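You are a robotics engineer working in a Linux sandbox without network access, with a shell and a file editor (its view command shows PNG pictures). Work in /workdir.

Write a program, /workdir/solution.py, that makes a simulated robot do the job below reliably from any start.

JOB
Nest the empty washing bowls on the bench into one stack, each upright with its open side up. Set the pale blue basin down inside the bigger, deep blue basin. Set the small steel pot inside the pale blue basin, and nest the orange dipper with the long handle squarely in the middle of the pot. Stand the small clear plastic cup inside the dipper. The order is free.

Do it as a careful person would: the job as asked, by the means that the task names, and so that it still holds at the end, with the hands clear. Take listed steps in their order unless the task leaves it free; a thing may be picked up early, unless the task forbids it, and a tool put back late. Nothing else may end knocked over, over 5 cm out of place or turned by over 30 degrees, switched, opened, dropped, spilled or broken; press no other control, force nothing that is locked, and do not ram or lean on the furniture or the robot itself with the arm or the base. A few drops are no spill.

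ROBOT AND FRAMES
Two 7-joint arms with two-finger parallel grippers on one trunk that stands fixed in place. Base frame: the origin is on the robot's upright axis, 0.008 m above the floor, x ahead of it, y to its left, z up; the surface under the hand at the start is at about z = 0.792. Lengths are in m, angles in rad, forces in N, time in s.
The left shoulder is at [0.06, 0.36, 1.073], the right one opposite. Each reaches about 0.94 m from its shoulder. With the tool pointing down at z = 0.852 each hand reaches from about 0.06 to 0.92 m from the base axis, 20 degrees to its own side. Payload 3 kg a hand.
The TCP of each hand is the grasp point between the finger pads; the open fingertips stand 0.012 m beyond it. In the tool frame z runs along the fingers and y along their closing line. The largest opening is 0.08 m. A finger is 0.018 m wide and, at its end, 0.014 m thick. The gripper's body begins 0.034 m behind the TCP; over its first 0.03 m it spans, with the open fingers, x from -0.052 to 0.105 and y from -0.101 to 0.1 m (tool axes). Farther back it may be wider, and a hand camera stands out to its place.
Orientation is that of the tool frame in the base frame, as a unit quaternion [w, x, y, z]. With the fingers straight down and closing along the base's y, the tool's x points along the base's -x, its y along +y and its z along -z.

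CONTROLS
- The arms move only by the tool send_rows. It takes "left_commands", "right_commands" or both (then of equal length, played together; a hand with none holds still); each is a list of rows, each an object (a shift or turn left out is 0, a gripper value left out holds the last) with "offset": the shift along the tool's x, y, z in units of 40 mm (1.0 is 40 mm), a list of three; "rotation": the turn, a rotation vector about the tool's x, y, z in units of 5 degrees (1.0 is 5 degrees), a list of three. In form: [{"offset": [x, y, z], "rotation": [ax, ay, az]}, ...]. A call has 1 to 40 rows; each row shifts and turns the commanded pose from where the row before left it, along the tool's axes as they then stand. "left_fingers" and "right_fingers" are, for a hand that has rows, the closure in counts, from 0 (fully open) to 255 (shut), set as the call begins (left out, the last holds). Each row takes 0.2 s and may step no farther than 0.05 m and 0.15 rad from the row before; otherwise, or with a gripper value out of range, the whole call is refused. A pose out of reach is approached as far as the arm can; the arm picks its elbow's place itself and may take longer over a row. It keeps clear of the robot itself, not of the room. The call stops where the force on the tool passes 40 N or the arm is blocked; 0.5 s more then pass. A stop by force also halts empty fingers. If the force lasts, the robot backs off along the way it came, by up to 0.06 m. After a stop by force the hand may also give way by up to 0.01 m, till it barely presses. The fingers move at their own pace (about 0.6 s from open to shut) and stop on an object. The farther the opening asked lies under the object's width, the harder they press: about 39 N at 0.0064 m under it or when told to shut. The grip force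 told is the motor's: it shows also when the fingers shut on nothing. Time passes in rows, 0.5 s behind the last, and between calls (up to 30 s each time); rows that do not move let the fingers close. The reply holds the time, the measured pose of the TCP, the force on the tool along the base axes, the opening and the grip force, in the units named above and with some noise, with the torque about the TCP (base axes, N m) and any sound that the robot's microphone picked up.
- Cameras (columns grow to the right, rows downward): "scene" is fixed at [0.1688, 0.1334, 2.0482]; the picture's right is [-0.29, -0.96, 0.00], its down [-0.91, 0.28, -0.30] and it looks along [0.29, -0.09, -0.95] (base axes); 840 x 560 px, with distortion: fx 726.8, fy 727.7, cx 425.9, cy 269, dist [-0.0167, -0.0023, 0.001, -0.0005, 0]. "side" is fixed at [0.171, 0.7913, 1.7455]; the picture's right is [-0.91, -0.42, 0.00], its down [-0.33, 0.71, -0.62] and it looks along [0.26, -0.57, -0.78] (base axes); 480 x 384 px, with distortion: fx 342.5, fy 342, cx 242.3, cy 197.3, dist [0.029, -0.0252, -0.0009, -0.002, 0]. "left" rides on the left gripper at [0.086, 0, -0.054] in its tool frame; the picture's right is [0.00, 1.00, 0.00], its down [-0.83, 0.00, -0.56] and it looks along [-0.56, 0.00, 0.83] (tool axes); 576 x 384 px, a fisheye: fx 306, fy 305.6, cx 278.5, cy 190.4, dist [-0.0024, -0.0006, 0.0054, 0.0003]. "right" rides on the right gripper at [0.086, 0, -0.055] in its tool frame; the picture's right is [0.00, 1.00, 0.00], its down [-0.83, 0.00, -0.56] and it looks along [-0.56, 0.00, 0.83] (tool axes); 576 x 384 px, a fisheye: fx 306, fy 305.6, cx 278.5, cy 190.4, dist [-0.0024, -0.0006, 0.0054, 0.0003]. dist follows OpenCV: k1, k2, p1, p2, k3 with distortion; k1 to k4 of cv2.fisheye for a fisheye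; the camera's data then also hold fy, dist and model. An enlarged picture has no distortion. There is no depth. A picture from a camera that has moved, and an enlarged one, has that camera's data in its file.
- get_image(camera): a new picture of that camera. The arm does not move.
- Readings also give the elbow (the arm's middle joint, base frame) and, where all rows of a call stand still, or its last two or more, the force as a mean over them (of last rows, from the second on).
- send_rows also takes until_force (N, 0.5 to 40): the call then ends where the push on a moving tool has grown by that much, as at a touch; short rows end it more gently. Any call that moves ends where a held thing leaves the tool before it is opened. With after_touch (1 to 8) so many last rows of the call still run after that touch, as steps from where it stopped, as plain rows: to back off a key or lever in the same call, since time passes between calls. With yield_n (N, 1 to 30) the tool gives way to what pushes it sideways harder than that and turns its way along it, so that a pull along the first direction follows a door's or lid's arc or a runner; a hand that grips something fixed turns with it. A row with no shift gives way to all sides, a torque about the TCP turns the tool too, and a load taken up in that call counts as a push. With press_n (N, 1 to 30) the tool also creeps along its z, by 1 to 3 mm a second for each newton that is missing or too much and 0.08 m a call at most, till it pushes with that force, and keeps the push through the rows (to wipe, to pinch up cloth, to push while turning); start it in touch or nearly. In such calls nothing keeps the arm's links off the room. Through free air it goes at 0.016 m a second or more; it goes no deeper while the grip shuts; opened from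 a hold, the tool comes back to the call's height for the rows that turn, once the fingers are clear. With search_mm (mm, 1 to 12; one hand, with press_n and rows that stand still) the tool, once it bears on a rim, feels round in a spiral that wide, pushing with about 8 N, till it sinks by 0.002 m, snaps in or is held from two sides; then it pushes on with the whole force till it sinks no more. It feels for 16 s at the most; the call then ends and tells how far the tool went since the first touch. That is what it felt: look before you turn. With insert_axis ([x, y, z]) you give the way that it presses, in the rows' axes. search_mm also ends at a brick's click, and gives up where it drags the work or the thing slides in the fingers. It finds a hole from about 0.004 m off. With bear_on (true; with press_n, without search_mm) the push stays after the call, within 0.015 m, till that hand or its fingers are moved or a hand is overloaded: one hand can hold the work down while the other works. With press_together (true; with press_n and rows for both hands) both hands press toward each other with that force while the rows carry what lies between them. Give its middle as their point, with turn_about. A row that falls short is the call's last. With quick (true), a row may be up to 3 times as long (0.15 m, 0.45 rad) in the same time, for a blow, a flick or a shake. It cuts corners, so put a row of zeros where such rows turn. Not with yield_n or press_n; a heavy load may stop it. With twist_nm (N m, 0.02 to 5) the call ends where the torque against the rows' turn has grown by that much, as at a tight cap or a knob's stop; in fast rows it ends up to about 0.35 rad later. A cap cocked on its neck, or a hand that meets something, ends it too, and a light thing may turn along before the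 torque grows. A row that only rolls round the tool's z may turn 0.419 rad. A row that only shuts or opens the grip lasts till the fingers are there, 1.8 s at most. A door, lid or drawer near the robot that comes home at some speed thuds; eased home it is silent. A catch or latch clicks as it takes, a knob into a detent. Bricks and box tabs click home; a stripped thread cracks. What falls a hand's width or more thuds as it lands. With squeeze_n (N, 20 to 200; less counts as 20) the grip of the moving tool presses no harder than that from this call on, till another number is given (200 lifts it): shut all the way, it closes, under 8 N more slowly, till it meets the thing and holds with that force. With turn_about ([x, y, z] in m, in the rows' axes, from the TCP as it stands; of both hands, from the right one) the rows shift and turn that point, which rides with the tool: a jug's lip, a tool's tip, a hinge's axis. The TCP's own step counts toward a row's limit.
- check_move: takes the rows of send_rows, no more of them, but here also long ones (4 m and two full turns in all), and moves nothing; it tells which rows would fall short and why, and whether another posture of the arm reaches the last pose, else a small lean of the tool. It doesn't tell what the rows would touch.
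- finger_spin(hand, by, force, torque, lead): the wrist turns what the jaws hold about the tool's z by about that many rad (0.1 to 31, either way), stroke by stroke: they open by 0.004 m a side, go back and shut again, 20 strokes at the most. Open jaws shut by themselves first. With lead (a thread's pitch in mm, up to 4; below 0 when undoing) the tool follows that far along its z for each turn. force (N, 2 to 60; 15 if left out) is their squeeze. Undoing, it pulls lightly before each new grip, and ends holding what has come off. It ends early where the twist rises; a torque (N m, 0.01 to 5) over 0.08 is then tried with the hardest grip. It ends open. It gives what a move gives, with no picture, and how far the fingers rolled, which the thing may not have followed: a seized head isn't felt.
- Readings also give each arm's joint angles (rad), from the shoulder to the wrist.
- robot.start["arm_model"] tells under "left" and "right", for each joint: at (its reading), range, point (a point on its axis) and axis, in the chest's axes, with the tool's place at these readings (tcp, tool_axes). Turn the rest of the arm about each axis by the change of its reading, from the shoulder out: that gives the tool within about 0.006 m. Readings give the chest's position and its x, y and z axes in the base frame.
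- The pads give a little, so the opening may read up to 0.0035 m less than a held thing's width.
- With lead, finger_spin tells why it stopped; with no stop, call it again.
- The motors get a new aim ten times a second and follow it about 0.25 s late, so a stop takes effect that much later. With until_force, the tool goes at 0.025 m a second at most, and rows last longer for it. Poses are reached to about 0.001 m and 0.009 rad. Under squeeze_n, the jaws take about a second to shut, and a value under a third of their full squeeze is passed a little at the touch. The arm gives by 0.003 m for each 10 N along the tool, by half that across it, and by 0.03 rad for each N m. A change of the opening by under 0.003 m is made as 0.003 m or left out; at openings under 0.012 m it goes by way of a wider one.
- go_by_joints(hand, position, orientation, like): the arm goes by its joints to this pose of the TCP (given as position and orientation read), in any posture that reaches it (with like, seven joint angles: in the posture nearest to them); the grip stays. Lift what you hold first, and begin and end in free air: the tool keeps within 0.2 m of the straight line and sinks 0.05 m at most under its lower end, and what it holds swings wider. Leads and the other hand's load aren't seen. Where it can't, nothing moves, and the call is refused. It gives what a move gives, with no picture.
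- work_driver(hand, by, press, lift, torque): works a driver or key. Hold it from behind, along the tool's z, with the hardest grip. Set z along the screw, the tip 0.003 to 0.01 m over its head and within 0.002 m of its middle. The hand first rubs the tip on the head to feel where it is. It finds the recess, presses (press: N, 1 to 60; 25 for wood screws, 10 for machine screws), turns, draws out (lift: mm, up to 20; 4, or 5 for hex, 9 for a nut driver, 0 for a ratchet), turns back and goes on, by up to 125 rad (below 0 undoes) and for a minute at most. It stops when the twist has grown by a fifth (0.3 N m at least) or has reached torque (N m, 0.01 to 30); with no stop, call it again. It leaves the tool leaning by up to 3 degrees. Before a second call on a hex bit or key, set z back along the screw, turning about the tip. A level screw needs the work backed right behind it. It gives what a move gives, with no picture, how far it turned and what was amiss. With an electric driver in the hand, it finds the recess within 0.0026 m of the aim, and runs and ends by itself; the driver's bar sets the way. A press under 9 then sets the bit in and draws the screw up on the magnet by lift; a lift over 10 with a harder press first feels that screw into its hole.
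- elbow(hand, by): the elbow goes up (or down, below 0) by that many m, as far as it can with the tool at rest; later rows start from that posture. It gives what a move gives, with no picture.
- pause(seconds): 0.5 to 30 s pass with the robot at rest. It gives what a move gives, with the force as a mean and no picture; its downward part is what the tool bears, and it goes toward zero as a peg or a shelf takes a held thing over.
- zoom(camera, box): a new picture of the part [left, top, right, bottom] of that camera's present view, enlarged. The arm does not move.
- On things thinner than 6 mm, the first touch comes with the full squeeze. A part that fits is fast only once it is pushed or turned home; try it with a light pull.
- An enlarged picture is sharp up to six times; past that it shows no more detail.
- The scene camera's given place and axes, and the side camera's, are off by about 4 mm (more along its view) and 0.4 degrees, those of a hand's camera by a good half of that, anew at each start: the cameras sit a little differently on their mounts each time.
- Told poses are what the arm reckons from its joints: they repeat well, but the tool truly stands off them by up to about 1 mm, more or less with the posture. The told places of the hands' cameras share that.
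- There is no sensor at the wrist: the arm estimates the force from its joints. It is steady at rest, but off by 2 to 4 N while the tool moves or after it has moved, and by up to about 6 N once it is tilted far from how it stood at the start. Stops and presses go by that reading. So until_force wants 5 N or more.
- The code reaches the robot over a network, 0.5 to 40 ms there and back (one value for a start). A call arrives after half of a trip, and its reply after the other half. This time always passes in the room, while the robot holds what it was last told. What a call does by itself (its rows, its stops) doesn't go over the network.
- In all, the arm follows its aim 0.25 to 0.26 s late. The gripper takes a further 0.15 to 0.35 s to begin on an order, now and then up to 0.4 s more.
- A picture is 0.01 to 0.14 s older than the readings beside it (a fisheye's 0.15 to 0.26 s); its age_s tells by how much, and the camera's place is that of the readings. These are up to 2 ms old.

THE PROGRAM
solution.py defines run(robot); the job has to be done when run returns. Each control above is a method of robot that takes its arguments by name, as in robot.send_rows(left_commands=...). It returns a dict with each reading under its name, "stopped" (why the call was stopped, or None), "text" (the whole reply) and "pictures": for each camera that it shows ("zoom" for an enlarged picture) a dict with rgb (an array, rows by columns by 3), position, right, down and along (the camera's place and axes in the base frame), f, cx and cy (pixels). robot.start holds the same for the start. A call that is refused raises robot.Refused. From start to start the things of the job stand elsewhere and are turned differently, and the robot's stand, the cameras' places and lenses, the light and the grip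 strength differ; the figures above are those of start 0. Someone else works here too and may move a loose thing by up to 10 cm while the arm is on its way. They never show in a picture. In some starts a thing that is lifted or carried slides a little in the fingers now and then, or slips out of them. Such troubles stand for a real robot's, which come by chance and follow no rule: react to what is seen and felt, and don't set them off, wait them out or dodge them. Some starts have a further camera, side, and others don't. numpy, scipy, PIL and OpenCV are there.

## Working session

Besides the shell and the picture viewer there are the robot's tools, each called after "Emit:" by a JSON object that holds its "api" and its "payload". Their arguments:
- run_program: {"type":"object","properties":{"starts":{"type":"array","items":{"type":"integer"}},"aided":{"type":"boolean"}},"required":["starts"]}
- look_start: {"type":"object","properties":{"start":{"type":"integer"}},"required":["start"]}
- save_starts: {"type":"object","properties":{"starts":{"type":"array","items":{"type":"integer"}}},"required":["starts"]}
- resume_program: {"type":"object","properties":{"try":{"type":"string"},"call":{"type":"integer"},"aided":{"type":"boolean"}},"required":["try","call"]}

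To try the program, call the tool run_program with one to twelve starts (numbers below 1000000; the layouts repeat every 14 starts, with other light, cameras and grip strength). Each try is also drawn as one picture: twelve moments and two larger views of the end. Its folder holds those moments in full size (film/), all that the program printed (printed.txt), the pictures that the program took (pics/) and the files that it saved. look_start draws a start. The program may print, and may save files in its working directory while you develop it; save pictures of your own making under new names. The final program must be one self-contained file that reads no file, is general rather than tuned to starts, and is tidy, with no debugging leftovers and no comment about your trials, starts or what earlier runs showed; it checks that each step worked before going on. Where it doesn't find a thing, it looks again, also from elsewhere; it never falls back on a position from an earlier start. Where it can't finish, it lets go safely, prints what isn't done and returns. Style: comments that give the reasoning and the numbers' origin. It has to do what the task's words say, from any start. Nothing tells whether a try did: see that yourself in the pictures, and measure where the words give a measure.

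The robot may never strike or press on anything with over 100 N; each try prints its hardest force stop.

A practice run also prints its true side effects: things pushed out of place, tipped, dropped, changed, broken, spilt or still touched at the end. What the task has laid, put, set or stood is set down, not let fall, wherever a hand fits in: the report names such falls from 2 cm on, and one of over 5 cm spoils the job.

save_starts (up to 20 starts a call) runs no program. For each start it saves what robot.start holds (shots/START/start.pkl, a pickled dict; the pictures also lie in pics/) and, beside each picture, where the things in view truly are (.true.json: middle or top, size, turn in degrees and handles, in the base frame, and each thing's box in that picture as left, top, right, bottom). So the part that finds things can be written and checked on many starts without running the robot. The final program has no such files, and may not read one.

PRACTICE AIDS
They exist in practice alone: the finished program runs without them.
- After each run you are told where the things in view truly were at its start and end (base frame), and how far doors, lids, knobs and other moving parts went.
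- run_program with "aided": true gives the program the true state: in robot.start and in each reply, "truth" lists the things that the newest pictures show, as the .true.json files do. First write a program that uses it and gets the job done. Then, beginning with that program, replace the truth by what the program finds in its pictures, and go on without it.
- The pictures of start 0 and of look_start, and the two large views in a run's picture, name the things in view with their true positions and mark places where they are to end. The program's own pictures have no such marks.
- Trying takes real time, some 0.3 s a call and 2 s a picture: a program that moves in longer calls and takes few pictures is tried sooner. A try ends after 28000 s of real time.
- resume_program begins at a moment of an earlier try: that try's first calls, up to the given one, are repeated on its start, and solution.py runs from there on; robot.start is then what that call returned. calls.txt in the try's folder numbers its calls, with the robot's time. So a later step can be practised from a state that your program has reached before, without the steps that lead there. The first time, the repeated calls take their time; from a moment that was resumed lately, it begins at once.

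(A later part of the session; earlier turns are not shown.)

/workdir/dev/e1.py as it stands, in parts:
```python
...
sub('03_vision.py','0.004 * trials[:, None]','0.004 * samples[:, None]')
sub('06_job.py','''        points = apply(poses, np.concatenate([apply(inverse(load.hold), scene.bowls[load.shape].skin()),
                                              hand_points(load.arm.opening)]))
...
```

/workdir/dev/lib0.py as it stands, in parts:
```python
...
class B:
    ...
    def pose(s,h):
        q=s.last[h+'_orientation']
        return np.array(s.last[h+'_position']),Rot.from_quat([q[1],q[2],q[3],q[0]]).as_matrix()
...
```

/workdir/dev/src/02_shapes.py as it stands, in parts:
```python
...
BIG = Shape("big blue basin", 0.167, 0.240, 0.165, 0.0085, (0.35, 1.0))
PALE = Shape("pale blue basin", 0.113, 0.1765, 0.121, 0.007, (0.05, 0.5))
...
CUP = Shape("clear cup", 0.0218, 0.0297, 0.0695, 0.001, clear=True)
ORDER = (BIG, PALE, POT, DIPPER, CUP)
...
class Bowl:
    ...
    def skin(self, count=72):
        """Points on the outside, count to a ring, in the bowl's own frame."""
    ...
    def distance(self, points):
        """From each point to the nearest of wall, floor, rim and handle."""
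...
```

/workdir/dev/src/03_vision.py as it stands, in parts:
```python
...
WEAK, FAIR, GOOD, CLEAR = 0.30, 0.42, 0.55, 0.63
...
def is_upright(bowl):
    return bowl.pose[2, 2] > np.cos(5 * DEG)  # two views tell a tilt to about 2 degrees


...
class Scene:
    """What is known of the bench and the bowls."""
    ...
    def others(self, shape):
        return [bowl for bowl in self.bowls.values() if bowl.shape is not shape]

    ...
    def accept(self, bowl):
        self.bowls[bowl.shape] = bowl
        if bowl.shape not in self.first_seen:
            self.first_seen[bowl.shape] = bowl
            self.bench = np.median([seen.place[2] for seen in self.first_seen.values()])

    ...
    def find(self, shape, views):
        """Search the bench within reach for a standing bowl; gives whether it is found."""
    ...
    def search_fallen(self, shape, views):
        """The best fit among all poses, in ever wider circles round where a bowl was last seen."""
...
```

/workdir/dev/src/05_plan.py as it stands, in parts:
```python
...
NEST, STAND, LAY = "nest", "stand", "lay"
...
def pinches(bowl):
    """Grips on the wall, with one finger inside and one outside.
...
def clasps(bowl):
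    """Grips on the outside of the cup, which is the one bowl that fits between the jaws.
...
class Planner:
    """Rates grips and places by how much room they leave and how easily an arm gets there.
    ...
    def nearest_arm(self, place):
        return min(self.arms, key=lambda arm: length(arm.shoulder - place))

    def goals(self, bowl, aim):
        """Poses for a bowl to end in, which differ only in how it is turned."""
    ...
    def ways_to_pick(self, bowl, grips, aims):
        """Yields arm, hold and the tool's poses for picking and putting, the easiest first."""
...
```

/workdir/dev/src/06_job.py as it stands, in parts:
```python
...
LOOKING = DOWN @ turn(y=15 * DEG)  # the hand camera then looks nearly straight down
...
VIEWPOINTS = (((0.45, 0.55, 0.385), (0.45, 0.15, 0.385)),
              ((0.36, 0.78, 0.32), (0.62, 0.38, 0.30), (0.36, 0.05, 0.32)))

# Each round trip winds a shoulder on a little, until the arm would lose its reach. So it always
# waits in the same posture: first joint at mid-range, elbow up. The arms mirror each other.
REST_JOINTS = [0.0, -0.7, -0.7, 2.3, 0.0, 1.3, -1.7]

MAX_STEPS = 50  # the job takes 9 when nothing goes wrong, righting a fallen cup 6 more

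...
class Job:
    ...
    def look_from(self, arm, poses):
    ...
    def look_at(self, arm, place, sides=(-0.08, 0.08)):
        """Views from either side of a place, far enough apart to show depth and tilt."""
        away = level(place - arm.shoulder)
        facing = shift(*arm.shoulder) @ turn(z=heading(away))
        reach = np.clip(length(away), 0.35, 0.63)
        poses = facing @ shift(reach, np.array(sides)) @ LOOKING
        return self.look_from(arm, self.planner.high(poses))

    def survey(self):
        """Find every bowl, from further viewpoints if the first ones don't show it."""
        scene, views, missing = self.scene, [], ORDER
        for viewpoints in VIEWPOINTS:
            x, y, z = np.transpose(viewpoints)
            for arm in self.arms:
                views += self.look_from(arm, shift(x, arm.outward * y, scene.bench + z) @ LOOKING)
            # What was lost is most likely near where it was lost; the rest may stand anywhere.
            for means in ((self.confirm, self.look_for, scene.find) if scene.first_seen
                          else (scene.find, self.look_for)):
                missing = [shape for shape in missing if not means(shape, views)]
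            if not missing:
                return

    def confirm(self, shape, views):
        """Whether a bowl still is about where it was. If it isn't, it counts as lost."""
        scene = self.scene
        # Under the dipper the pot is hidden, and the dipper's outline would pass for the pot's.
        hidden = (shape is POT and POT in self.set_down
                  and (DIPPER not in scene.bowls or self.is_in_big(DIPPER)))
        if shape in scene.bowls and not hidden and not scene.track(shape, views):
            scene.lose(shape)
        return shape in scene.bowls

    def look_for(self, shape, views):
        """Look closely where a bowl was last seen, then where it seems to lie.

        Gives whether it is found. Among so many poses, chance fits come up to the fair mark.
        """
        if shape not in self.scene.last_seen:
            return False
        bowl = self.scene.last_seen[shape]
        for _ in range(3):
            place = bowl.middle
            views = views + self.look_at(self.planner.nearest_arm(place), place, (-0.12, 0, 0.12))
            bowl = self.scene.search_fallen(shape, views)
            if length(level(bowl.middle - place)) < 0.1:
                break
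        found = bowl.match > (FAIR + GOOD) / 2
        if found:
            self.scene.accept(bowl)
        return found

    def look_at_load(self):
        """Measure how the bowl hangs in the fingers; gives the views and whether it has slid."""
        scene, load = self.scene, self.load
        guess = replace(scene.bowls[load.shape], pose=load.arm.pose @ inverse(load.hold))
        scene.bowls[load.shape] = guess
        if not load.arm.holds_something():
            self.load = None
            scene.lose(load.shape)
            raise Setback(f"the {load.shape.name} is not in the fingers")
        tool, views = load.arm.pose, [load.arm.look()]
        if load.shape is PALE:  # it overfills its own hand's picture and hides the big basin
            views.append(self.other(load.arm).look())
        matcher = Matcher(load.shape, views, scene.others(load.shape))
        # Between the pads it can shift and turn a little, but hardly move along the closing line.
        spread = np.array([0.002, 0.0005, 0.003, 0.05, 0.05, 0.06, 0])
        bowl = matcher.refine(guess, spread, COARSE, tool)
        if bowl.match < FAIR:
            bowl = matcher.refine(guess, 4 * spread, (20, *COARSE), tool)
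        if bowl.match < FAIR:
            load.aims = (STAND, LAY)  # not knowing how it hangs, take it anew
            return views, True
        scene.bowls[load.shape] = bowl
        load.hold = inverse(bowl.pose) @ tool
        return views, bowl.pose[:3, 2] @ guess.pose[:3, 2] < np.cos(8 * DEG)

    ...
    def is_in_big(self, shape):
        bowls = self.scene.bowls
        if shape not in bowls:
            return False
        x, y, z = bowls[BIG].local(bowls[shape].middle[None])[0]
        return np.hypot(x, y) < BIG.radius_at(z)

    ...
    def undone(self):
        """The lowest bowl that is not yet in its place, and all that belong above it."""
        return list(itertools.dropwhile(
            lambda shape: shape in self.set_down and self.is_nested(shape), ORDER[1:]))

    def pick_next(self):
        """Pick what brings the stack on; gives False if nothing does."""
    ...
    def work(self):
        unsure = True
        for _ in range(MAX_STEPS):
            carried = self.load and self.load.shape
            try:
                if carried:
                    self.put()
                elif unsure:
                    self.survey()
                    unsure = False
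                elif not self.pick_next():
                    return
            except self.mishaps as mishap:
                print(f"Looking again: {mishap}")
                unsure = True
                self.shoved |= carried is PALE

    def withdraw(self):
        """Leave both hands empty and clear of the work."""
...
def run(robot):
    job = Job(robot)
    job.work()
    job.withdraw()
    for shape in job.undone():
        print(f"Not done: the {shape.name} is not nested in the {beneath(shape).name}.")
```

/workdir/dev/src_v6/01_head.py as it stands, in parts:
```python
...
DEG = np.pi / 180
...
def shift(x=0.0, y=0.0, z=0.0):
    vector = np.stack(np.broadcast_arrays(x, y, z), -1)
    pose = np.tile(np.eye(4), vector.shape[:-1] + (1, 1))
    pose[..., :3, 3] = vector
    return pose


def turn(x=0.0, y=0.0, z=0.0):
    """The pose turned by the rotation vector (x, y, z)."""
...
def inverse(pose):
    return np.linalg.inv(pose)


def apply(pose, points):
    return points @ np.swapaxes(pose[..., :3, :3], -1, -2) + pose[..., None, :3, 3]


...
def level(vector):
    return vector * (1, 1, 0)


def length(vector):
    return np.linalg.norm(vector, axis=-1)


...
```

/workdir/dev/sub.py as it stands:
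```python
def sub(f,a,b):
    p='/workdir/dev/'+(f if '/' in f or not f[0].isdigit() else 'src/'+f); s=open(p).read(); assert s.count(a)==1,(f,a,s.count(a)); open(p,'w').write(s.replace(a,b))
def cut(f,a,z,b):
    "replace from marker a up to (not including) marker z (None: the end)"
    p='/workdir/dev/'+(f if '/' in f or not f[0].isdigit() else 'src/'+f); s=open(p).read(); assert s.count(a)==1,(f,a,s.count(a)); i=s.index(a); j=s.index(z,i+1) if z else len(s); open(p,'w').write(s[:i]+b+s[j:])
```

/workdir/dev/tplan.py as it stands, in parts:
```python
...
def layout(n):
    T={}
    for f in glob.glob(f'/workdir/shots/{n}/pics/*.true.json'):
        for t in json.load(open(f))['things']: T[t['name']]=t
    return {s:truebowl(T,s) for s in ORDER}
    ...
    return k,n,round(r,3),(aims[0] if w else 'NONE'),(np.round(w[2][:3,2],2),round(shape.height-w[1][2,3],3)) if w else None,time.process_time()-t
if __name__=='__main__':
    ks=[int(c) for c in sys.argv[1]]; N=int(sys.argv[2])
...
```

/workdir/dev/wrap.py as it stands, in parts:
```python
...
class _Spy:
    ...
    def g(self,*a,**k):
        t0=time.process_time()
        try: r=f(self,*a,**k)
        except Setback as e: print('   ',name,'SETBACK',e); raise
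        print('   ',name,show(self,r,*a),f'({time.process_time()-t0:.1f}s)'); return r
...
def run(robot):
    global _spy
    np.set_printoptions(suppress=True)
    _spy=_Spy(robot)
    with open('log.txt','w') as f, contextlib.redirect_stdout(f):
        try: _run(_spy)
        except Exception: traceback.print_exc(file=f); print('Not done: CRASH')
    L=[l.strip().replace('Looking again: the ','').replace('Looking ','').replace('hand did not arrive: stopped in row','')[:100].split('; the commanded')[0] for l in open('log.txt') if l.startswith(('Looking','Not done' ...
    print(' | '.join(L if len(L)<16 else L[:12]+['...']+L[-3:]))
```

```bash
cd /workdir/dev && python - <<'EOF'
from sub import *
sub('06_job.py','((0.36, 0.78, 0.32), (0.62','((0.36, 0.70, 0.32), (0.62')
sub('06_job.py','''
# Each round trip''','''
# Close looks are taken from over this part of the bench (two corners). A wall stands about 0.9 m to
# the right, and the wide lens sees 0.3 m to either side anyway.
LOOKOUT = (0.30, -0.60), (1.0, 0.75)

# Each round trip''')
sub('06_job.py','''        away = level(place - arm.shoulder)
        facing''','''        away = np.clip(place[:2], *LOOKOUT) - arm.shoulder[:2]
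        facing''')
cut('06_job.py',"        scene, views, missing = self.scene, [], ORDER","    def confirm",'''        scene, views, missing = self.scene, [], ORDER

        def find_new(shape, views):
            return shape not in scene.first_seen and scene.find(shape, views)

        for viewpoints in VIEWPOINTS:
            x, y, z = np.transpose(viewpoints)
            for arm in self.arms:
                views += self.look_from(arm, shift(x, arm.outward * y, scene.bench + z) @ LOOKING)
            # What was lost is most likely near where it was lost; the rest may stand anywhere.
            for means in (self.confirm, find_new, self.look_for, scene.find):
                missing = [shape for shape in missing if not means(shape, views)]
            if not missing:
                return

''')
cut('06_job.py',"        Gives whether it is found. Among","    def look_at_load",'''        Gives whether it is found. Among so many poses, chance fits pass the fair mark, so it takes
        a good match to believe that a bowl lies tipped over although no hand has touched it.
        """
        scene = self.scene
        if shape is BIG or shape not in scene.last_seen:  # the big basin shows well from afar
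            return False
        bowl = scene.last_seen[shape]
        for _ in range(3):
            place = bowl.middle
            views = views + self.look_at(self.planner.nearest_arm(place), place, (-0.12, 0, 0.12))
            bowl = scene.search_fallen(shape, views)
            if length(level(bowl.middle - place)) < 0.1:
                break
        likely = shape in scene.first_seen or is_upright(bowl)
        found = bowl.match > ((FAIR + GOOD) / 2 if likely else GOOD)
        if found:
            scene.accept(bowl)
        return found

''')
sub('06_job.py','''        if shape not in bowls:
            return False
        x, y, z = bowls[BIG]''','''        if not {BIG, shape} <= bowls.keys():
            return False
        x, y, z = bowls[BIG]''')
sub('06_job.py','''                elif unsure:
                    self.survey()
                    unsure = False
                elif not self.pick_next():
                    return
''','''                elif not unsure and not self.undone():
                    return
                elif unsure or not self.pick_next():
                    self.survey()
                    unsure = False
                    if not self.pick_next():  # not even with a fresh look at everything
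                        return
''')
sub('06_job.py','MAX_STEPS = 50  # the job takes 9 when nothing goes wrong, righting a fallen cup 6 more','MAX_STEPS = 40  # four picks and four puts do the job; each mishap costs two to six steps more')
EOF
cd .. && dev/build.sh wrap
```

```text
(no output)
```

Emit:
{"api": "resume_program", "payload": {"try": "049_start201", "call": 92, "aided": true}}

```text
start 201: the program ran to its end; ended at 416 s after 132 calls; force stops 0; side effects: none; picture: runs/052_start201/film.png
truly, at the start (base frame, m): pale blue basin middle [0.593, -0.322, 0.874], turned -96.0 degrees; big blue basin middle [0.615, 0.148, 0.897], turned -96.0 degrees; steel pot middle [0.391, -0.149, 0.834], turned -96.0 degrees; orange water dipper middle [0.359, -0.43, 0.854], turned -96.0 degrees; clear dosing cup middle [0.558, 0.479, 0.843], turned -52.0 degrees; green spout cap middle [0.799, -0.476, 1.039], turned -106.0 degrees
truly, at the end (base frame, m): pale blue basin middle [0.621, 0.147, 0.878], turned -67.0 degrees; big blue basin middle [0.615, 0.148, 0.897], turned -96.0 degrees; steel pot middle [0.643, 0.164, 0.842], turned -64.0 degrees; orange water dipper middle [0.599, 0.137, 0.866], turned -144.0 degrees; clear dosing cup middle [0.641, 0.17, 0.859], turned -47.0 degrees; sponge middle [0.513, -0.766, 0.824]
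```

```bash
cd /workdir/dev && cat > tplan3.py <<'EOF'
from tplan import *
def displace(g,b0,others,dmax,yaw,B0):
    F=B0[BIG].pose@turn(z=90*DEG)
    for _ in range(300):
        ang=g.uniform(0,7); d=g.uniform(0.05,dmax)
        b=replace(b0,pose=shift(d*np.cos(ang),d*np.sin(ang))@b0.pose@turn(z=g.uniform(-yaw,yaw)))
        x=(inverse(F)@b.pose)[0,3]
        if x-b.shape.foot<-0.30 or x+b.shape.rim>0.36: continue
        P=apply(b.pose,b.skin())
        if min(o.distance(P).min() for o in others)>0.002 and min(b.distance(apply(o.pose,o.skin())).min() for o in others)>0.002 and all(length(o.place-b.place)>o.shape.foot+b.shape.foot for o in others): return b
    return b0
def case3(seed):
    n=seed%14; g=np.random.default_rng(seed); B0=layout(n); B=dict(B0)
    s=ORDER[g.integers(5)]
    B[s]=displace(g,B[s],[b for b in B.values() if b.shape is not s],0.2 if s not in(BIG,PALE) else .13,np.pi,B0)
    sc=Scene(); sc.bench=B[BIG].place[2]
    for b in B.values(): sc.accept(b)
    pl=Planner(sc,arms); out=[]
    for shape in ORDER[1:]:
        b=sc.bowls[shape]
        if g.random()<.5: b=sc.bowls[shape]=displace(g,b,sc.others(shape),0.1,0.3,B0)
        for k in range(4):
            grips=clasps(b) if shape is CUP else pinches(b)
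            for aim in (NEST,STAND,LAY):
                w=next(pl.ways_to_pick(b,grips,(aim,)),None)
                if w: break
            if not w: out.append(('NONE',shape.name,seed,s.name,b.place[:2],B[BIG].place[:2])); break
            b=sc.bowls[shape]=replace(b,pose=w[3]@inverse(w[1]))
            if aim==NEST: break
            out.append((aim,shape.name))
        else: out.append(('LOOP',shape.name,seed,s.name,b.place[:2],B[BIG].place[:2]))
        sc.bowls[shape]=replace(b,pose=pl.goals(b,NEST)[0])
    return out
if __name__=='__main__':
    with Pool(2) as p: res=sum(p.map(case3,range(int(sys.argv[1]),int(sys.argv[2]))),[])
    print(collections.Counter(r[:2] for r in res))
    for r in res:
        if len(r)>2: print(*r)
EOF
OMP_NUM_THREADS=1 timeout 575 python tplan3.py 0 112
```

```text
Counter({('stand', 'clear cup'): 9})
```

```bash
cd /workdir/dev && python - <<'EOF'
from sub import *
sub('06_job.py','''    job.work()
    job.withdraw()
''','''    try:
        job.work()
    except Exception as fault:  # whatever goes wrong, the hands have to end empty and clear
        print(f"Stopped by a fault: {fault!r}")
    job.withdraw()
''')
sub('wrap.py',"l.startswith(('Looking','Not done'))","l.startswith(('Looking','Not done','Stopped','The '))")
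EOF
cd .. && dev/build.sh && awk 'length>100' solution.py; cp -r dev/src dev/src_v7; cd dev; (OMP_NUM_THREADS=1 nice python tplan3.py 112 420 > /tmp/tplan3.txt 2>&1 &)
```

```text
(no output)
```

Emit:
{"api": "run_program", "payload": {"starts": [212,213,214,215,216,217,218,219,220,221,222,223]}}

```text
start 212: the program ran to its end; ended at 256 s after 161 calls; force stops 0; side effects: none; picture: runs/053_start212/film.png
truly, at the start (base frame, m): pale blue basin middle [0.646, -0.243, 0.862], turned -85.0 degrees; big blue basin middle [0.573, 0.222, 0.885], turned -85.0 degrees; steel pot middle [0.413, -0.114, 0.822], turned -85.0 degrees; orange water dipper middle [0.44, -0.397, 0.842], turned -85.0 degrees; clear dosing cup middle [0.471, 0.654, 0.831], turned 90.0 degrees; toilet roll middle [0.916, 0.201, 1.504], turned -96.0 degrees; toilet roll middle [0.927, 0.07, 1.504], turned -85.0 degrees; green spout cap middle [0.88, -0.352, 1.027], turned -95.0 degrees; conditioner bottle middle [0.869, 0.337, 1.554], turned -86.0 degrees
truly, at the end (base frame, m): pale blue basin middle [0.572, 0.222, 0.866], turned -38.0 degrees; big blue basin middle [0.573, 0.222, 0.885], turned -85.0 degrees; steel pot middle [0.589, 0.241, 0.83], turned -84.0 degrees; orange water dipper middle [0.551, 0.204, 0.854], turned -136.0 degrees; clear dosing cup middle [0.586, 0.241, 0.847], turned 88.0 degrees; crumpled tissue middle [0.522, 0.797, 0.803], its own corners [[0.534, 0.745, 0.82], [0.519, 0.721, 0.796], [0.52, 0.871, 0.796], [0.527, 0.868, 0.822]], 29% lying open
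truly, parts that move: yellow bench drawer slides from 0 (shut) to 330 (open) mm: 0 at the start, 0 to 0 on the way, 0 at the end; green bench drawer slides from 0 (shut) to 330 (open) mm: 0 at the start, 0 to 0 on the way, 0 at the end

start 213: the program ran to its end; ended at 255 s after 165 calls; force stops 0; side effects: none; picture: runs/053_start213/film.png
truly, at the start (base frame, m): pale blue basin middle [0.65, -0.141, 0.856], turned -86.0 degrees; big blue basin middle [0.526, 0.369, 0.879], turned -1.0 degrees; steel pot middle [0.419, -0.008, 0.817], turned -86.0 degrees; orange water dipper middle [0.441, -0.291, 0.837], turned -86.0 degrees; clear dosing cup middle [0.304, 0.786, 0.826], turned 54.0 degrees; green spout cap middle [0.881, -0.254, 1.022], turned -96.0 degrees
truly, at the end (base frame, m): pale blue basin middle [0.528, 0.366, 0.86], turned -91.0 degrees; big blue basin middle [0.526, 0.369, 0.879], turned -1.0 degrees; steel pot middle [0.544, 0.386, 0.825], turned -82.0 degrees; orange water dipper middle [0.519, 0.337, 0.849], turned -117.0 degrees; clear dosing cup middle [0.545, 0.386, 0.842], turned 53.0 degrees; crumpled tissue middle [0.552, 0.774, 0.797], its own corners [[0.564, 0.721, 0.815], [0.549, 0.698, 0.791], [0.552, 0.847, 0.791], [0.558, 0.845, 0.817]], 29% lying open; sponge middle [0.654, -0.592, 0.807]
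truly, parts that move: spray bottle trigger turns from 0 (shut) to 20 (open) degrees: -0 at the start, -0 to -0 on the way, -0 at the end; green bench drawer slides from 0 (shut) to 330 (open) mm: 0 at the start, 0 to 0 on the way, 0 at the end; yellow bench drawer slides from 0 (shut) to 330 (open) mm: 0 at the start, 0 to 0 on the way, 0 at the end; blue bench drawer slides from 0 (shut) to 330 (open) mm: 0 at the start, 0 to 0 on the way, 0 at the end

start 214: the program ran to its end; ended at 257 s after 163 calls; force stops 0; side effects: none; picture: runs/053_start214/film.png
truly, at the start (base frame, m): pale blue basin middle [0.597, -0.215, 0.858], turned -94.0 degrees; big blue basin middle [0.597, 0.256, 0.881], turned -94.0 degrees; steel pot middle [0.387, -0.051, 0.818], turned -94.0 degrees; orange water dipper middle [0.368, -0.543, 0.839], turned -136.0 degrees; clear dosing cup middle [0.489, 0.722, 0.828], turned 30.0 degrees
truly, at the end (base frame, m): pale blue basin middle [0.601, 0.256, 0.862], turned -65.0 degrees; big blue basin middle [0.597, 0.256, 0.881], turned -94.0 degrees; steel pot middle [0.618, 0.276, 0.826], turned -94.0 degrees; orange water dipper middle [0.576, 0.242, 0.851], turned -141.0 degrees; clear dosing cup middle [0.617, 0.277, 0.844], turned 38.0 degrees; sponge middle [0.538, -0.662, 0.809]; crumpled tissue middle [0.624, 0.632, 0.799], its own corners [[0.628, 0.579, 0.817], [0.61, 0.558, 0.793], [0.634, 0.705, 0.793], [0.64, 0.702, 0.819]], 29% lying open
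truly, parts that move: green bench drawer slides from 0 (shut) to 330 (open) mm: 0 at the start, 0 to 0 on the way, 0 at the end; blue bench drawer slides from 0 (shut) to 330 (open) mm: 0 at the start, 0 to 0 on the way, 0 at the end; yellow bench drawer slides from 0 (shut) to 330 (open) mm: 0 at the start, 0 to 0 on the way, 0 at the end

start 215: the program ran to its end; ended at 256 s after 162 calls; force stops 0; side effects: none; picture: runs/053_start215/film.png
truly, at the start (base frame, m): pale blue basin middle [0.593, -0.322, 0.874], turned -96.0 degrees; big blue basin middle [0.615, 0.148, 0.897], turned -96.0 degrees; steel pot middle [0.391, -0.149, 0.834], turned -96.0 degrees; orange water dipper middle [0.359, -0.43, 0.854], turned -96.0 degrees; clear dosing cup middle [0.558, 0.479, 0.843], turned -52.0 degrees; green spout cap middle [0.799, -0.476, 1.039], turned -106.0 degrees
truly, at the end (base frame, m): pale blue basin middle [0.622, 0.152, 0.878], turned -64.0 degrees; big blue basin middle [0.615, 0.148, 0.897], turned -96.0 degrees; steel pot middle [0.64, 0.169, 0.842], turned -79.0 degrees; orange water dipper middle [0.595, 0.14, 0.866], turned -146.0 degrees; clear dosing cup middle [0.639, 0.173, 0.859], turned -47.0 degrees; sponge middle [0.513, -0.766, 0.824]
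truly, parts that move: green bench drawer slides from 0 (shut) to 330 (open) mm: 0 at the start, 0 to 0 on the way, 0 at the end; blue bench drawer slides from 0 (shut) to 330 (open) mm: 0 at the start, 0 to 0 on the way, 0 at the end; yellow bench drawer slides from 0 (shut) to 330 (open) mm: 0 at the start, 0 to 0 on the way, 0 at the end

start 216: the program ran to its end; ended at 244 s after 157 calls; force stops 0; side effects: none; picture: runs/053_start216/film.png
truly, at the start (base frame, m): pale blue basin middle [0.619, -0.177, 0.872], turned -86.0 degrees; big blue basin middle [0.556, 0.29, 0.895], turned -86.0 degrees; steel pot middle [0.389, -0.043, 0.832], turned -86.0 degrees; orange water dipper middle [0.409, -0.325, 0.852], turned -86.0 degrees; clear dosing cup middle [0.428, 0.758, 0.841], turned -58.0 degrees; green spout cap middle [0.85, -0.291, 1.037], turned -96.0 degrees; body wash bottle middle [0.898, -0.239, 1.549], turned -86.0 degrees; body wash bottle middle [0.891, -0.151, 1.549], turned -85.0 degrees; cream cleaner middle [0.906, -0.358, 1.565], turned -86.0 degrees
truly, at the end (base frame, m): pale blue basin middle [0.557, 0.289, 0.876], turned -25.0 degrees; big blue basin middle [0.556, 0.29, 0.895], turned -86.0 degrees; steel pot middle [0.572, 0.309, 0.84], turned -69.0 degrees; orange water dipper middle [0.553, 0.262, 0.864], turned -110.0 degrees; clear dosing cup middle [0.57, 0.312, 0.857], turned -55.0 degrees; crumpled tissue middle [0.529, 0.724, 0.813], its own corners [[0.54, 0.671, 0.83], [0.525, 0.649, 0.806], [0.529, 0.798, 0.806], [0.535, 0.795, 0.832]], 29% lying open; sponge middle [0.62, -0.628, 0.822]
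truly, parts that move: green bench drawer slides from 0 (shut) to 330 (open) mm: 0 at the start, 0 to 0 on the way, 0 at the end; blue bench drawer slides from 0 (shut) to 330 (open) mm: 0 at the start, 0 to 0 on the way, 0 at the end; yellow bench drawer slides from 0 (shut) to 330 (open) mm: 0 at the start, 0 to 0 on the way, 0 at the end

start 217: the program ran to its end; ended at 258 s after 160 calls; force stops 0; side effects: none; picture: runs/053_start217/film.png
truly, at the start (base frame, m): pale blue basin middle [0.64, -0.316, 0.868], turned -87.0 degrees; big blue basin middle [0.588, 0.152, 0.891], turned -87.0 degrees; steel pot middle [0.413, -0.177, 0.828], turned -87.0 degrees; orange water dipper middle [0.426, -0.46, 0.848], turned -87.0 degrees; clear dosing cup middle [0.532, 0.498, 0.837], turned 132.0 degrees; toilet roll middle [0.929, 0.116, 1.507], turned -99.0 degrees; conditioner bottle middle [0.889, 0.254, 1.562], turned -89.0 degrees; toilet roll middle [0.935, -0.016, 1.507], turned -88.0 degrees
truly, at the end (base frame, m): pale blue basin middle [0.585, 0.147, 0.871], turned -28.0 degrees; big blue basin middle [0.588, 0.152, 0.891], turned -87.0 degrees; steel pot middle [0.604, 0.167, 0.836], turned -84.0 degrees; orange water dipper middle [0.571, 0.125, 0.86], turned -129.0 degrees; clear dosing cup middle [0.605, 0.169, 0.853], turned 129.0 degrees; crumpled tissue middle [0.564, 0.73, 0.808], its own corners [[0.573, 0.677, 0.826], [0.557, 0.654, 0.802], [0.565, 0.803, 0.802], [0.572, 0.801, 0.828]], 29% lying open

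start 218: the program ran to its end; ended at 252 s after 159 calls; force stops 0; side effects: none; picture: runs/053_start218/film.png
truly, at the start (base frame, m): pale blue basin middle [0.61, -0.215, 0.862], turned -88.0 degrees; big blue basin middle [0.567, 0.254, 0.885], turned -88.0 degrees; steel pot middle [0.386, -0.072, 0.823], turned -88.0 degrees; orange water dipper middle [0.394, -0.355, 0.843], turned -88.0 degrees; clear dosing cup middle [0.49, 0.669, 0.832], turned 25.0 degrees; green spout cap middle [0.835, -0.339, 1.028], turned -98.0 degrees; spray bottle trigger middle [0.938, -0.152, 1.022], turned to -0.0 degrees (shut 0.0, open 20.0); washing-up liquid middle [0.835, -0.339, 0.909], turned -98.0 degrees; body wash bottle middle [0.886, -0.284, 1.546], turned -88.0 degrees; body wash bottle middle [0.883, -0.196, 1.546], turned -87.0 degrees
truly, at the end (base frame, m): pale blue basin middle [0.565, 0.251, 0.866], turned -30.0 degrees; big blue basin middle [0.567, 0.254, 0.885], turned -88.0 degrees; steel pot middle [0.583, 0.271, 0.831], turned -88.0 degrees; orange water dipper middle [0.54, 0.238, 0.855], turned -142.0 degrees; clear dosing cup middle [0.583, 0.27, 0.848], turned 26.0 degrees; crumpled tissue middle [0.557, 0.694, 0.803], its own corners [[0.566, 0.641, 0.821], [0.55, 0.619, 0.797], [0.56, 0.768, 0.797], [0.566, 0.765, 0.823]], 29% lying open; sponge middle [0.592, -0.666, 0.813]
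truly, parts that move: spray bottle trigger turns from 0 (shut) to 20 (open) degrees: -0 at the start, -0 to -0 on the way, -0 at the end

start 219: the program ran to its end; ended at 244 s after 156 calls; force stops 0; side effects: none; picture: runs/053_start219/film.png
truly, at the start (base frame, m): pale blue basin middle [0.609, -0.208, 0.865], turned -91.0 degrees; big blue basin middle [0.587, 0.262, 0.888], turned -91.0 degrees; steel pot middle [0.333, -0.068, 0.825], turned -1.0 degrees; orange water dipper middle [0.387, -0.338, 0.845], turned -91.0 degrees; clear dosing cup middle [0.426, 0.679, 0.834], turned -127.0 degrees; green spout cap middle [0.829, -0.342, 1.03], turned -101.0 degrees
truly, at the end (base frame, m): pale blue basin middle [0.588, 0.262, 0.868], turned -30.0 degrees; big blue basin middle [0.587, 0.262, 0.888], turned -91.0 degrees; steel pot middle [0.606, 0.282, 0.833], turned 0.0 degrees; orange water dipper middle [0.58, 0.236, 0.857], turned -118.0 degrees; clear dosing cup middle [0.603, 0.283, 0.85], turned -123.0 degrees; sponge middle [0.571, -0.658, 0.815]; crumpled tissue middle [0.597, 0.684, 0.805], its own corners [[0.604, 0.631, 0.823], [0.586, 0.609, 0.799], [0.603, 0.758, 0.799], [0.61, 0.755, 0.825]], 29% lying open
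truly, parts that move: green bench drawer slides from 0 (shut) to 330 (open) mm: 0 at the start, 0 to 0 on the way, 0 at the end; blue bench drawer slides from 0 (shut) to 330 (open) mm: 0 at the start, 0 to 0 on the way, 0 at the end; yellow bench drawer slides from 0 (shut) to 330 (open) mm: 0 at the start, 0 to 0 on the way, 0 at the end

start 220: the program ran to its end; ended at 245 s after 157 calls; force stops 0; side effects: none; picture: runs/053_start220/film.png
truly, at the start (base frame, m): pale blue basin middle [0.603, -0.115, 0.864], turned -86.0 degrees; big blue basin middle [0.542, 0.352, 0.887], turned -86.0 degrees; steel pot middle [0.374, 0.02, 0.824], turned -86.0 degrees; orange water dipper middle [0.393, -0.263, 0.844], turned -86.0 degrees; clear dosing cup middle [0.325, 0.711, 0.833], turned 15.0 degrees; green spout cap middle [0.834, -0.23, 1.029], turned -96.0 degrees; spray bottle trigger middle [0.929, -0.039, 1.023], turned to -0.0 degrees (shut 0.0, open 20.0); washing-up liquid middle [0.834, -0.23, 0.91], turned -96.0 degrees; body wash bottle middle [0.878, -0.127, 1.546], turned -85.0 degrees
truly, at the end (base frame, m): pale blue basin middle [0.539, 0.346, 0.868], turned -11.0 degrees; big blue basin middle [0.542, 0.352, 0.887], turned -86.0 degrees; steel pot middle [0.557, 0.365, 0.832], turned -83.0 degrees; orange water dipper middle [0.538, 0.318, 0.856], turned -108.0 degrees; clear dosing cup middle [0.552, 0.369, 0.849], turned 17.0 degrees; crumpled tissue middle [0.518, 0.749, 0.804], its own corners [[0.529, 0.697, 0.822], [0.514, 0.674, 0.798], [0.518, 0.823, 0.798], [0.525, 0.82, 0.824]], 29% lying open; sponge middle [0.603, -0.566, 0.814]
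truly, parts that move: spray bottle trigger turns from 0 (shut) to 20 (open) degrees: -0 at the start, -0 to -0 on the way, -0 at the end; green bench drawer slides from 0 (shut) to 330 (open) mm: 0 at the start, 0 to 0 on the way, 0 at the end; yellow bench drawer slides from 0 (shut) to 330 (open) mm: 0 at the start, 0 to 0 on the way, 0 at the end

start 221: the program ran to its end; ended at 246 s after 157 calls; force stops 0; side effects: none; picture: runs/053_start221/film.png
truly, at the start (base frame, m): pale blue basin middle [0.656, -0.189, 0.864], turned -92.0 degrees; big blue basin middle [0.643, 0.282, 0.887], turned -92.0 degrees; steel pot middle [0.441, -0.031, 0.825], turned -92.0 degrees; orange water dipper middle [0.431, -0.314, 0.845], turned -92.0 degrees; clear dosing cup middle [0.576, 0.646, 0.834], turned -46.0 degrees; green spout cap middle [0.873, -0.327, 1.03], turned -102.0 degrees
truly, at the end (base frame, m): pale blue basin middle [0.646, 0.285, 0.868], turned -46.0 degrees; big blue basin middle [0.643, 0.282, 0.887], turned -92.0 degrees; steel pot middle [0.663, 0.306, 0.833], turned -92.0 degrees; orange water dipper middle [0.638, 0.259, 0.857], turned -117.0 degrees; clear dosing cup middle [0.662, 0.308, 0.85], turned -48.0 degrees; sponge middle [0.609, -0.638, 0.815]
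truly, parts that move: green bench drawer slides from 0 (shut) to 330 (open) mm: 0 at the start, 0 to 0 on the way, 0 at the end; blue bench drawer slides from 0 (shut) to 330 (open) mm: 0 at the start, 0 to 0 on the way, 0 at the end; yellow bench drawer slides from 0 (shut) to 330 (open) mm: 0 at the start, 0 to 0 on the way, 0 at the end

start 222: the program ran to its end; ended at 248 s after 156 calls; force stops 0; side effects: none; picture: runs/053_start222/film.png
truly, at the start (base frame, m): pale blue basin middle [0.613, -0.168, 0.872], turned -89.0 degrees; big blue basin middle [0.578, 0.301, 0.895], turned -89.0 degrees; steel pot middle [0.391, -0.021, 0.832], turned -89.0 degrees; orange water dipper middle [0.394, -0.304, 0.852], turned -89.0 degrees; clear dosing cup middle [0.473, 0.616, 0.841], turned 61.0 degrees; green spout cap middle [0.836, -0.296, 1.037], turned -99.0 degrees; conditioner bottle middle [0.884, 0.231, 1.558], turned -91.0 degrees; body wash bottle middle [0.886, -0.177, 1.555], turned -88.0 degrees; body wash bottle middle [0.888, -0.265, 1.555], turned -89.0 degrees; spray bottle trigger middle [0.942, -0.11, 1.031], turned to -0.0 degrees (shut 0.0, open 20.0); washing-up liquid middle [0.836, -0.296, 0.918], turned -99.0 degrees; toilet roll middle [0.92, 0.092, 1.514], turned -101.0 degrees; cream cleaner middle [0.882, 0.358, 1.574], turned -87.0 degrees
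truly, at the end (base frame, m): pale blue basin middle [0.577, 0.303, 0.876], turned -27.0 degrees; big blue basin middle [0.578, 0.301, 0.895], turned -89.0 degrees; steel pot middle [0.593, 0.323, 0.84], turned -76.0 degrees; orange water dipper middle [0.573, 0.275, 0.864], turned -109.0 degrees; clear dosing cup middle [0.589, 0.329, 0.857], turned 55.0 degrees; sponge middle [0.588, -0.618, 0.822]; crumpled tissue middle [0.576, 0.718, 0.812], its own corners [[0.584, 0.665, 0.83], [0.567, 0.643, 0.806], [0.58, 0.791, 0.806], [0.587, 0.788, 0.832]], 29% lying open
truly, parts that move: spray bottle trigger turns from 0 (shut) to 20 (open) degrees: -0 at the start, -0 to -0 on the way, -0 at the end; blue bench drawer slides from 0 (shut) to 330 (open) mm: 0 at the start, 0 to 0 on the way, 0 at the end; green bench drawer slides from 0 (shut) to 330 (open) mm: 0 at the start, 0 to 0 on the way, 0 at the end; yellow bench drawer slides from 0 (shut) to 330 (open) mm: 0 at the start, 0 to 0 on the way, 0 at the end

start 223: the program ran to its end; ended at 259 s after 162 calls; force stops 0; side effects: none; picture: runs/053_start223/film.png
truly, at the start (base frame, m): pale blue basin middle [0.593, -0.216, 0.865], turned -94.0 degrees; big blue basin middle [0.598, 0.255, 0.888], turned -94.0 degrees; steel pot middle [0.385, -0.05, 0.825], turned -94.0 degrees; orange water dipper middle [0.472, -0.502, 0.845], turned -21.0 degrees; clear dosing cup middle [0.429, 0.694, 0.834], turned -141.0 degrees; green spout cap middle [0.805, -0.362, 1.03], turned -104.0 degrees
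truly, at the end (base frame, m): pale blue basin middle [0.599, 0.255, 0.868], turned -51.0 degrees; big blue basin middle [0.598, 0.255, 0.888], turned -94.0 degrees; steel pot middle [0.617, 0.276, 0.833], turned -89.0 degrees; orange water dipper middle [0.575, 0.24, 0.857], turned -138.0 degrees; clear dosing cup middle [0.616, 0.275, 0.85], turned -144.0 degrees; sponge middle [0.529, -0.662, 0.815]
truly, parts that move: green bench drawer slides from 0 (shut) to 330 (open) mm: 0 at the start, 0 to 0 on the way, 0 at the end
```

```bash
cd /workdir && python - <<'EOF'
import glob,cv2,numpy as np
T=[]
for d in sorted(glob.glob('runs/053_start*')):
    f=[p for p in sorted(glob.glob(d+'/pics/*.png'))][-1]
    im=cv2.resize(cv2.imread(f),(432,288)); cv2.putText(im,d[-3:],(6,24),0,.8,(0,255,255),2); T.append(im)
cv2.imwrite('/tmp/ends.png',np.vstack([np.hstack(T[i:i+3]) for i in range(0,12,3)]))
D={212:((.572,.222),(.573,.222),(.589,.241),(.551,.204,-136),(.586,.241)),213:((.528,.366),(.526,.369),(.544,.386),(.519,.337,-117),(.545,.386)),
214:((.601,.256),(.597,.256),(.618,.276),(.576,.242,-141),(.617,.277)),215:((.622,.152),(.615,.148),(.64,.169),(.595,.14,-146),(.639,.173)),
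216:((.557,.289),(.556,.29),(.572,.309),(.553,.262,-110),(.57,.312)),217:((.585,.147),(.588,.152),(.604,.167),(.571,.125,-129),(.605,.169)),
218:((.565,.251),(.567,.254),(.583,.271),(.54,.238,-142),(.583,.27)),219:((.588,.262),(.587,.262),(.606,.282),(.58,.236,-118),(.603,.283)),
220:((.539,.346),(.542,.352),(.557,.365),(.538,.318,-108),(.552,.369)),221:((.646,.285),(.643,.282),(.663,.306),(.638,.259,-117),(.662,.308)),
222:((.577,.303),(.578,.301),(.593,.323),(.573,.275,-109),(.589,.329)),223:((.599,.255),(.598,.255),(.617,.276),(.575,.24,-138),(.616,.275))}
n=lambda a,b:round(1000*np.linalg.norm(np.subtract(a,b)))
for k,(pa,b,po,d,c) in D.items():
    a=np.radians(d[2]); ax=np.array(d[:2])-.053*np.array([np.cos(a),np.sin(a)])
    print(k,'mm: pale-big',n(pa,b),'pot-pale',n(po,pa),'dipper-pot',n(ax,po),'cup-dipper',n(c,ax))
EOF
cat runs/053_start*/printed.txt | head; cat /tmp/tplan3.txt; cmp solution.py runs/053_start212/solution.py && echo same
```

```text
212 mm: pale-big 1 pot-pale 25 dipper-pot 0 cup-dipper 3
213 mm: pale-big 4 pot-pale 26 dipper-pot 2 cup-dipper 3
214 mm: pale-big 4 pot-pale 26 dipper-pot 1 cup-dipper 2
215 mm: pale-big 8 pot-pale 25 dipper-pot 1 cup-dipper 3
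216 mm: pale-big 1 pot-pale 25 dipper-pot 3 cup-dipper 1
217 mm: pale-big 6 pot-pale 28 dipper-pot 1 cup-dipper 3
218 mm: pale-big 4 pot-pale 27 dipper-pot 1 cup-dipper 1
219 mm: pale-big 1 pot-pale 27 dipper-pot 1 cup-dipper 2
220 mm: pale-big 7 pot-pale 26 dipper-pot 4 cup-dipper 2
221 mm: pale-big 4 pot-pale 27 dipper-pot 1 cup-dipper 2
222 mm: pale-big 2 pot-pale 26 dipper-pot 3 cup-dipper 4
223 mm: pale-big 1 pot-pale 28 dipper-pot 3 cup-dipper 2
same
```

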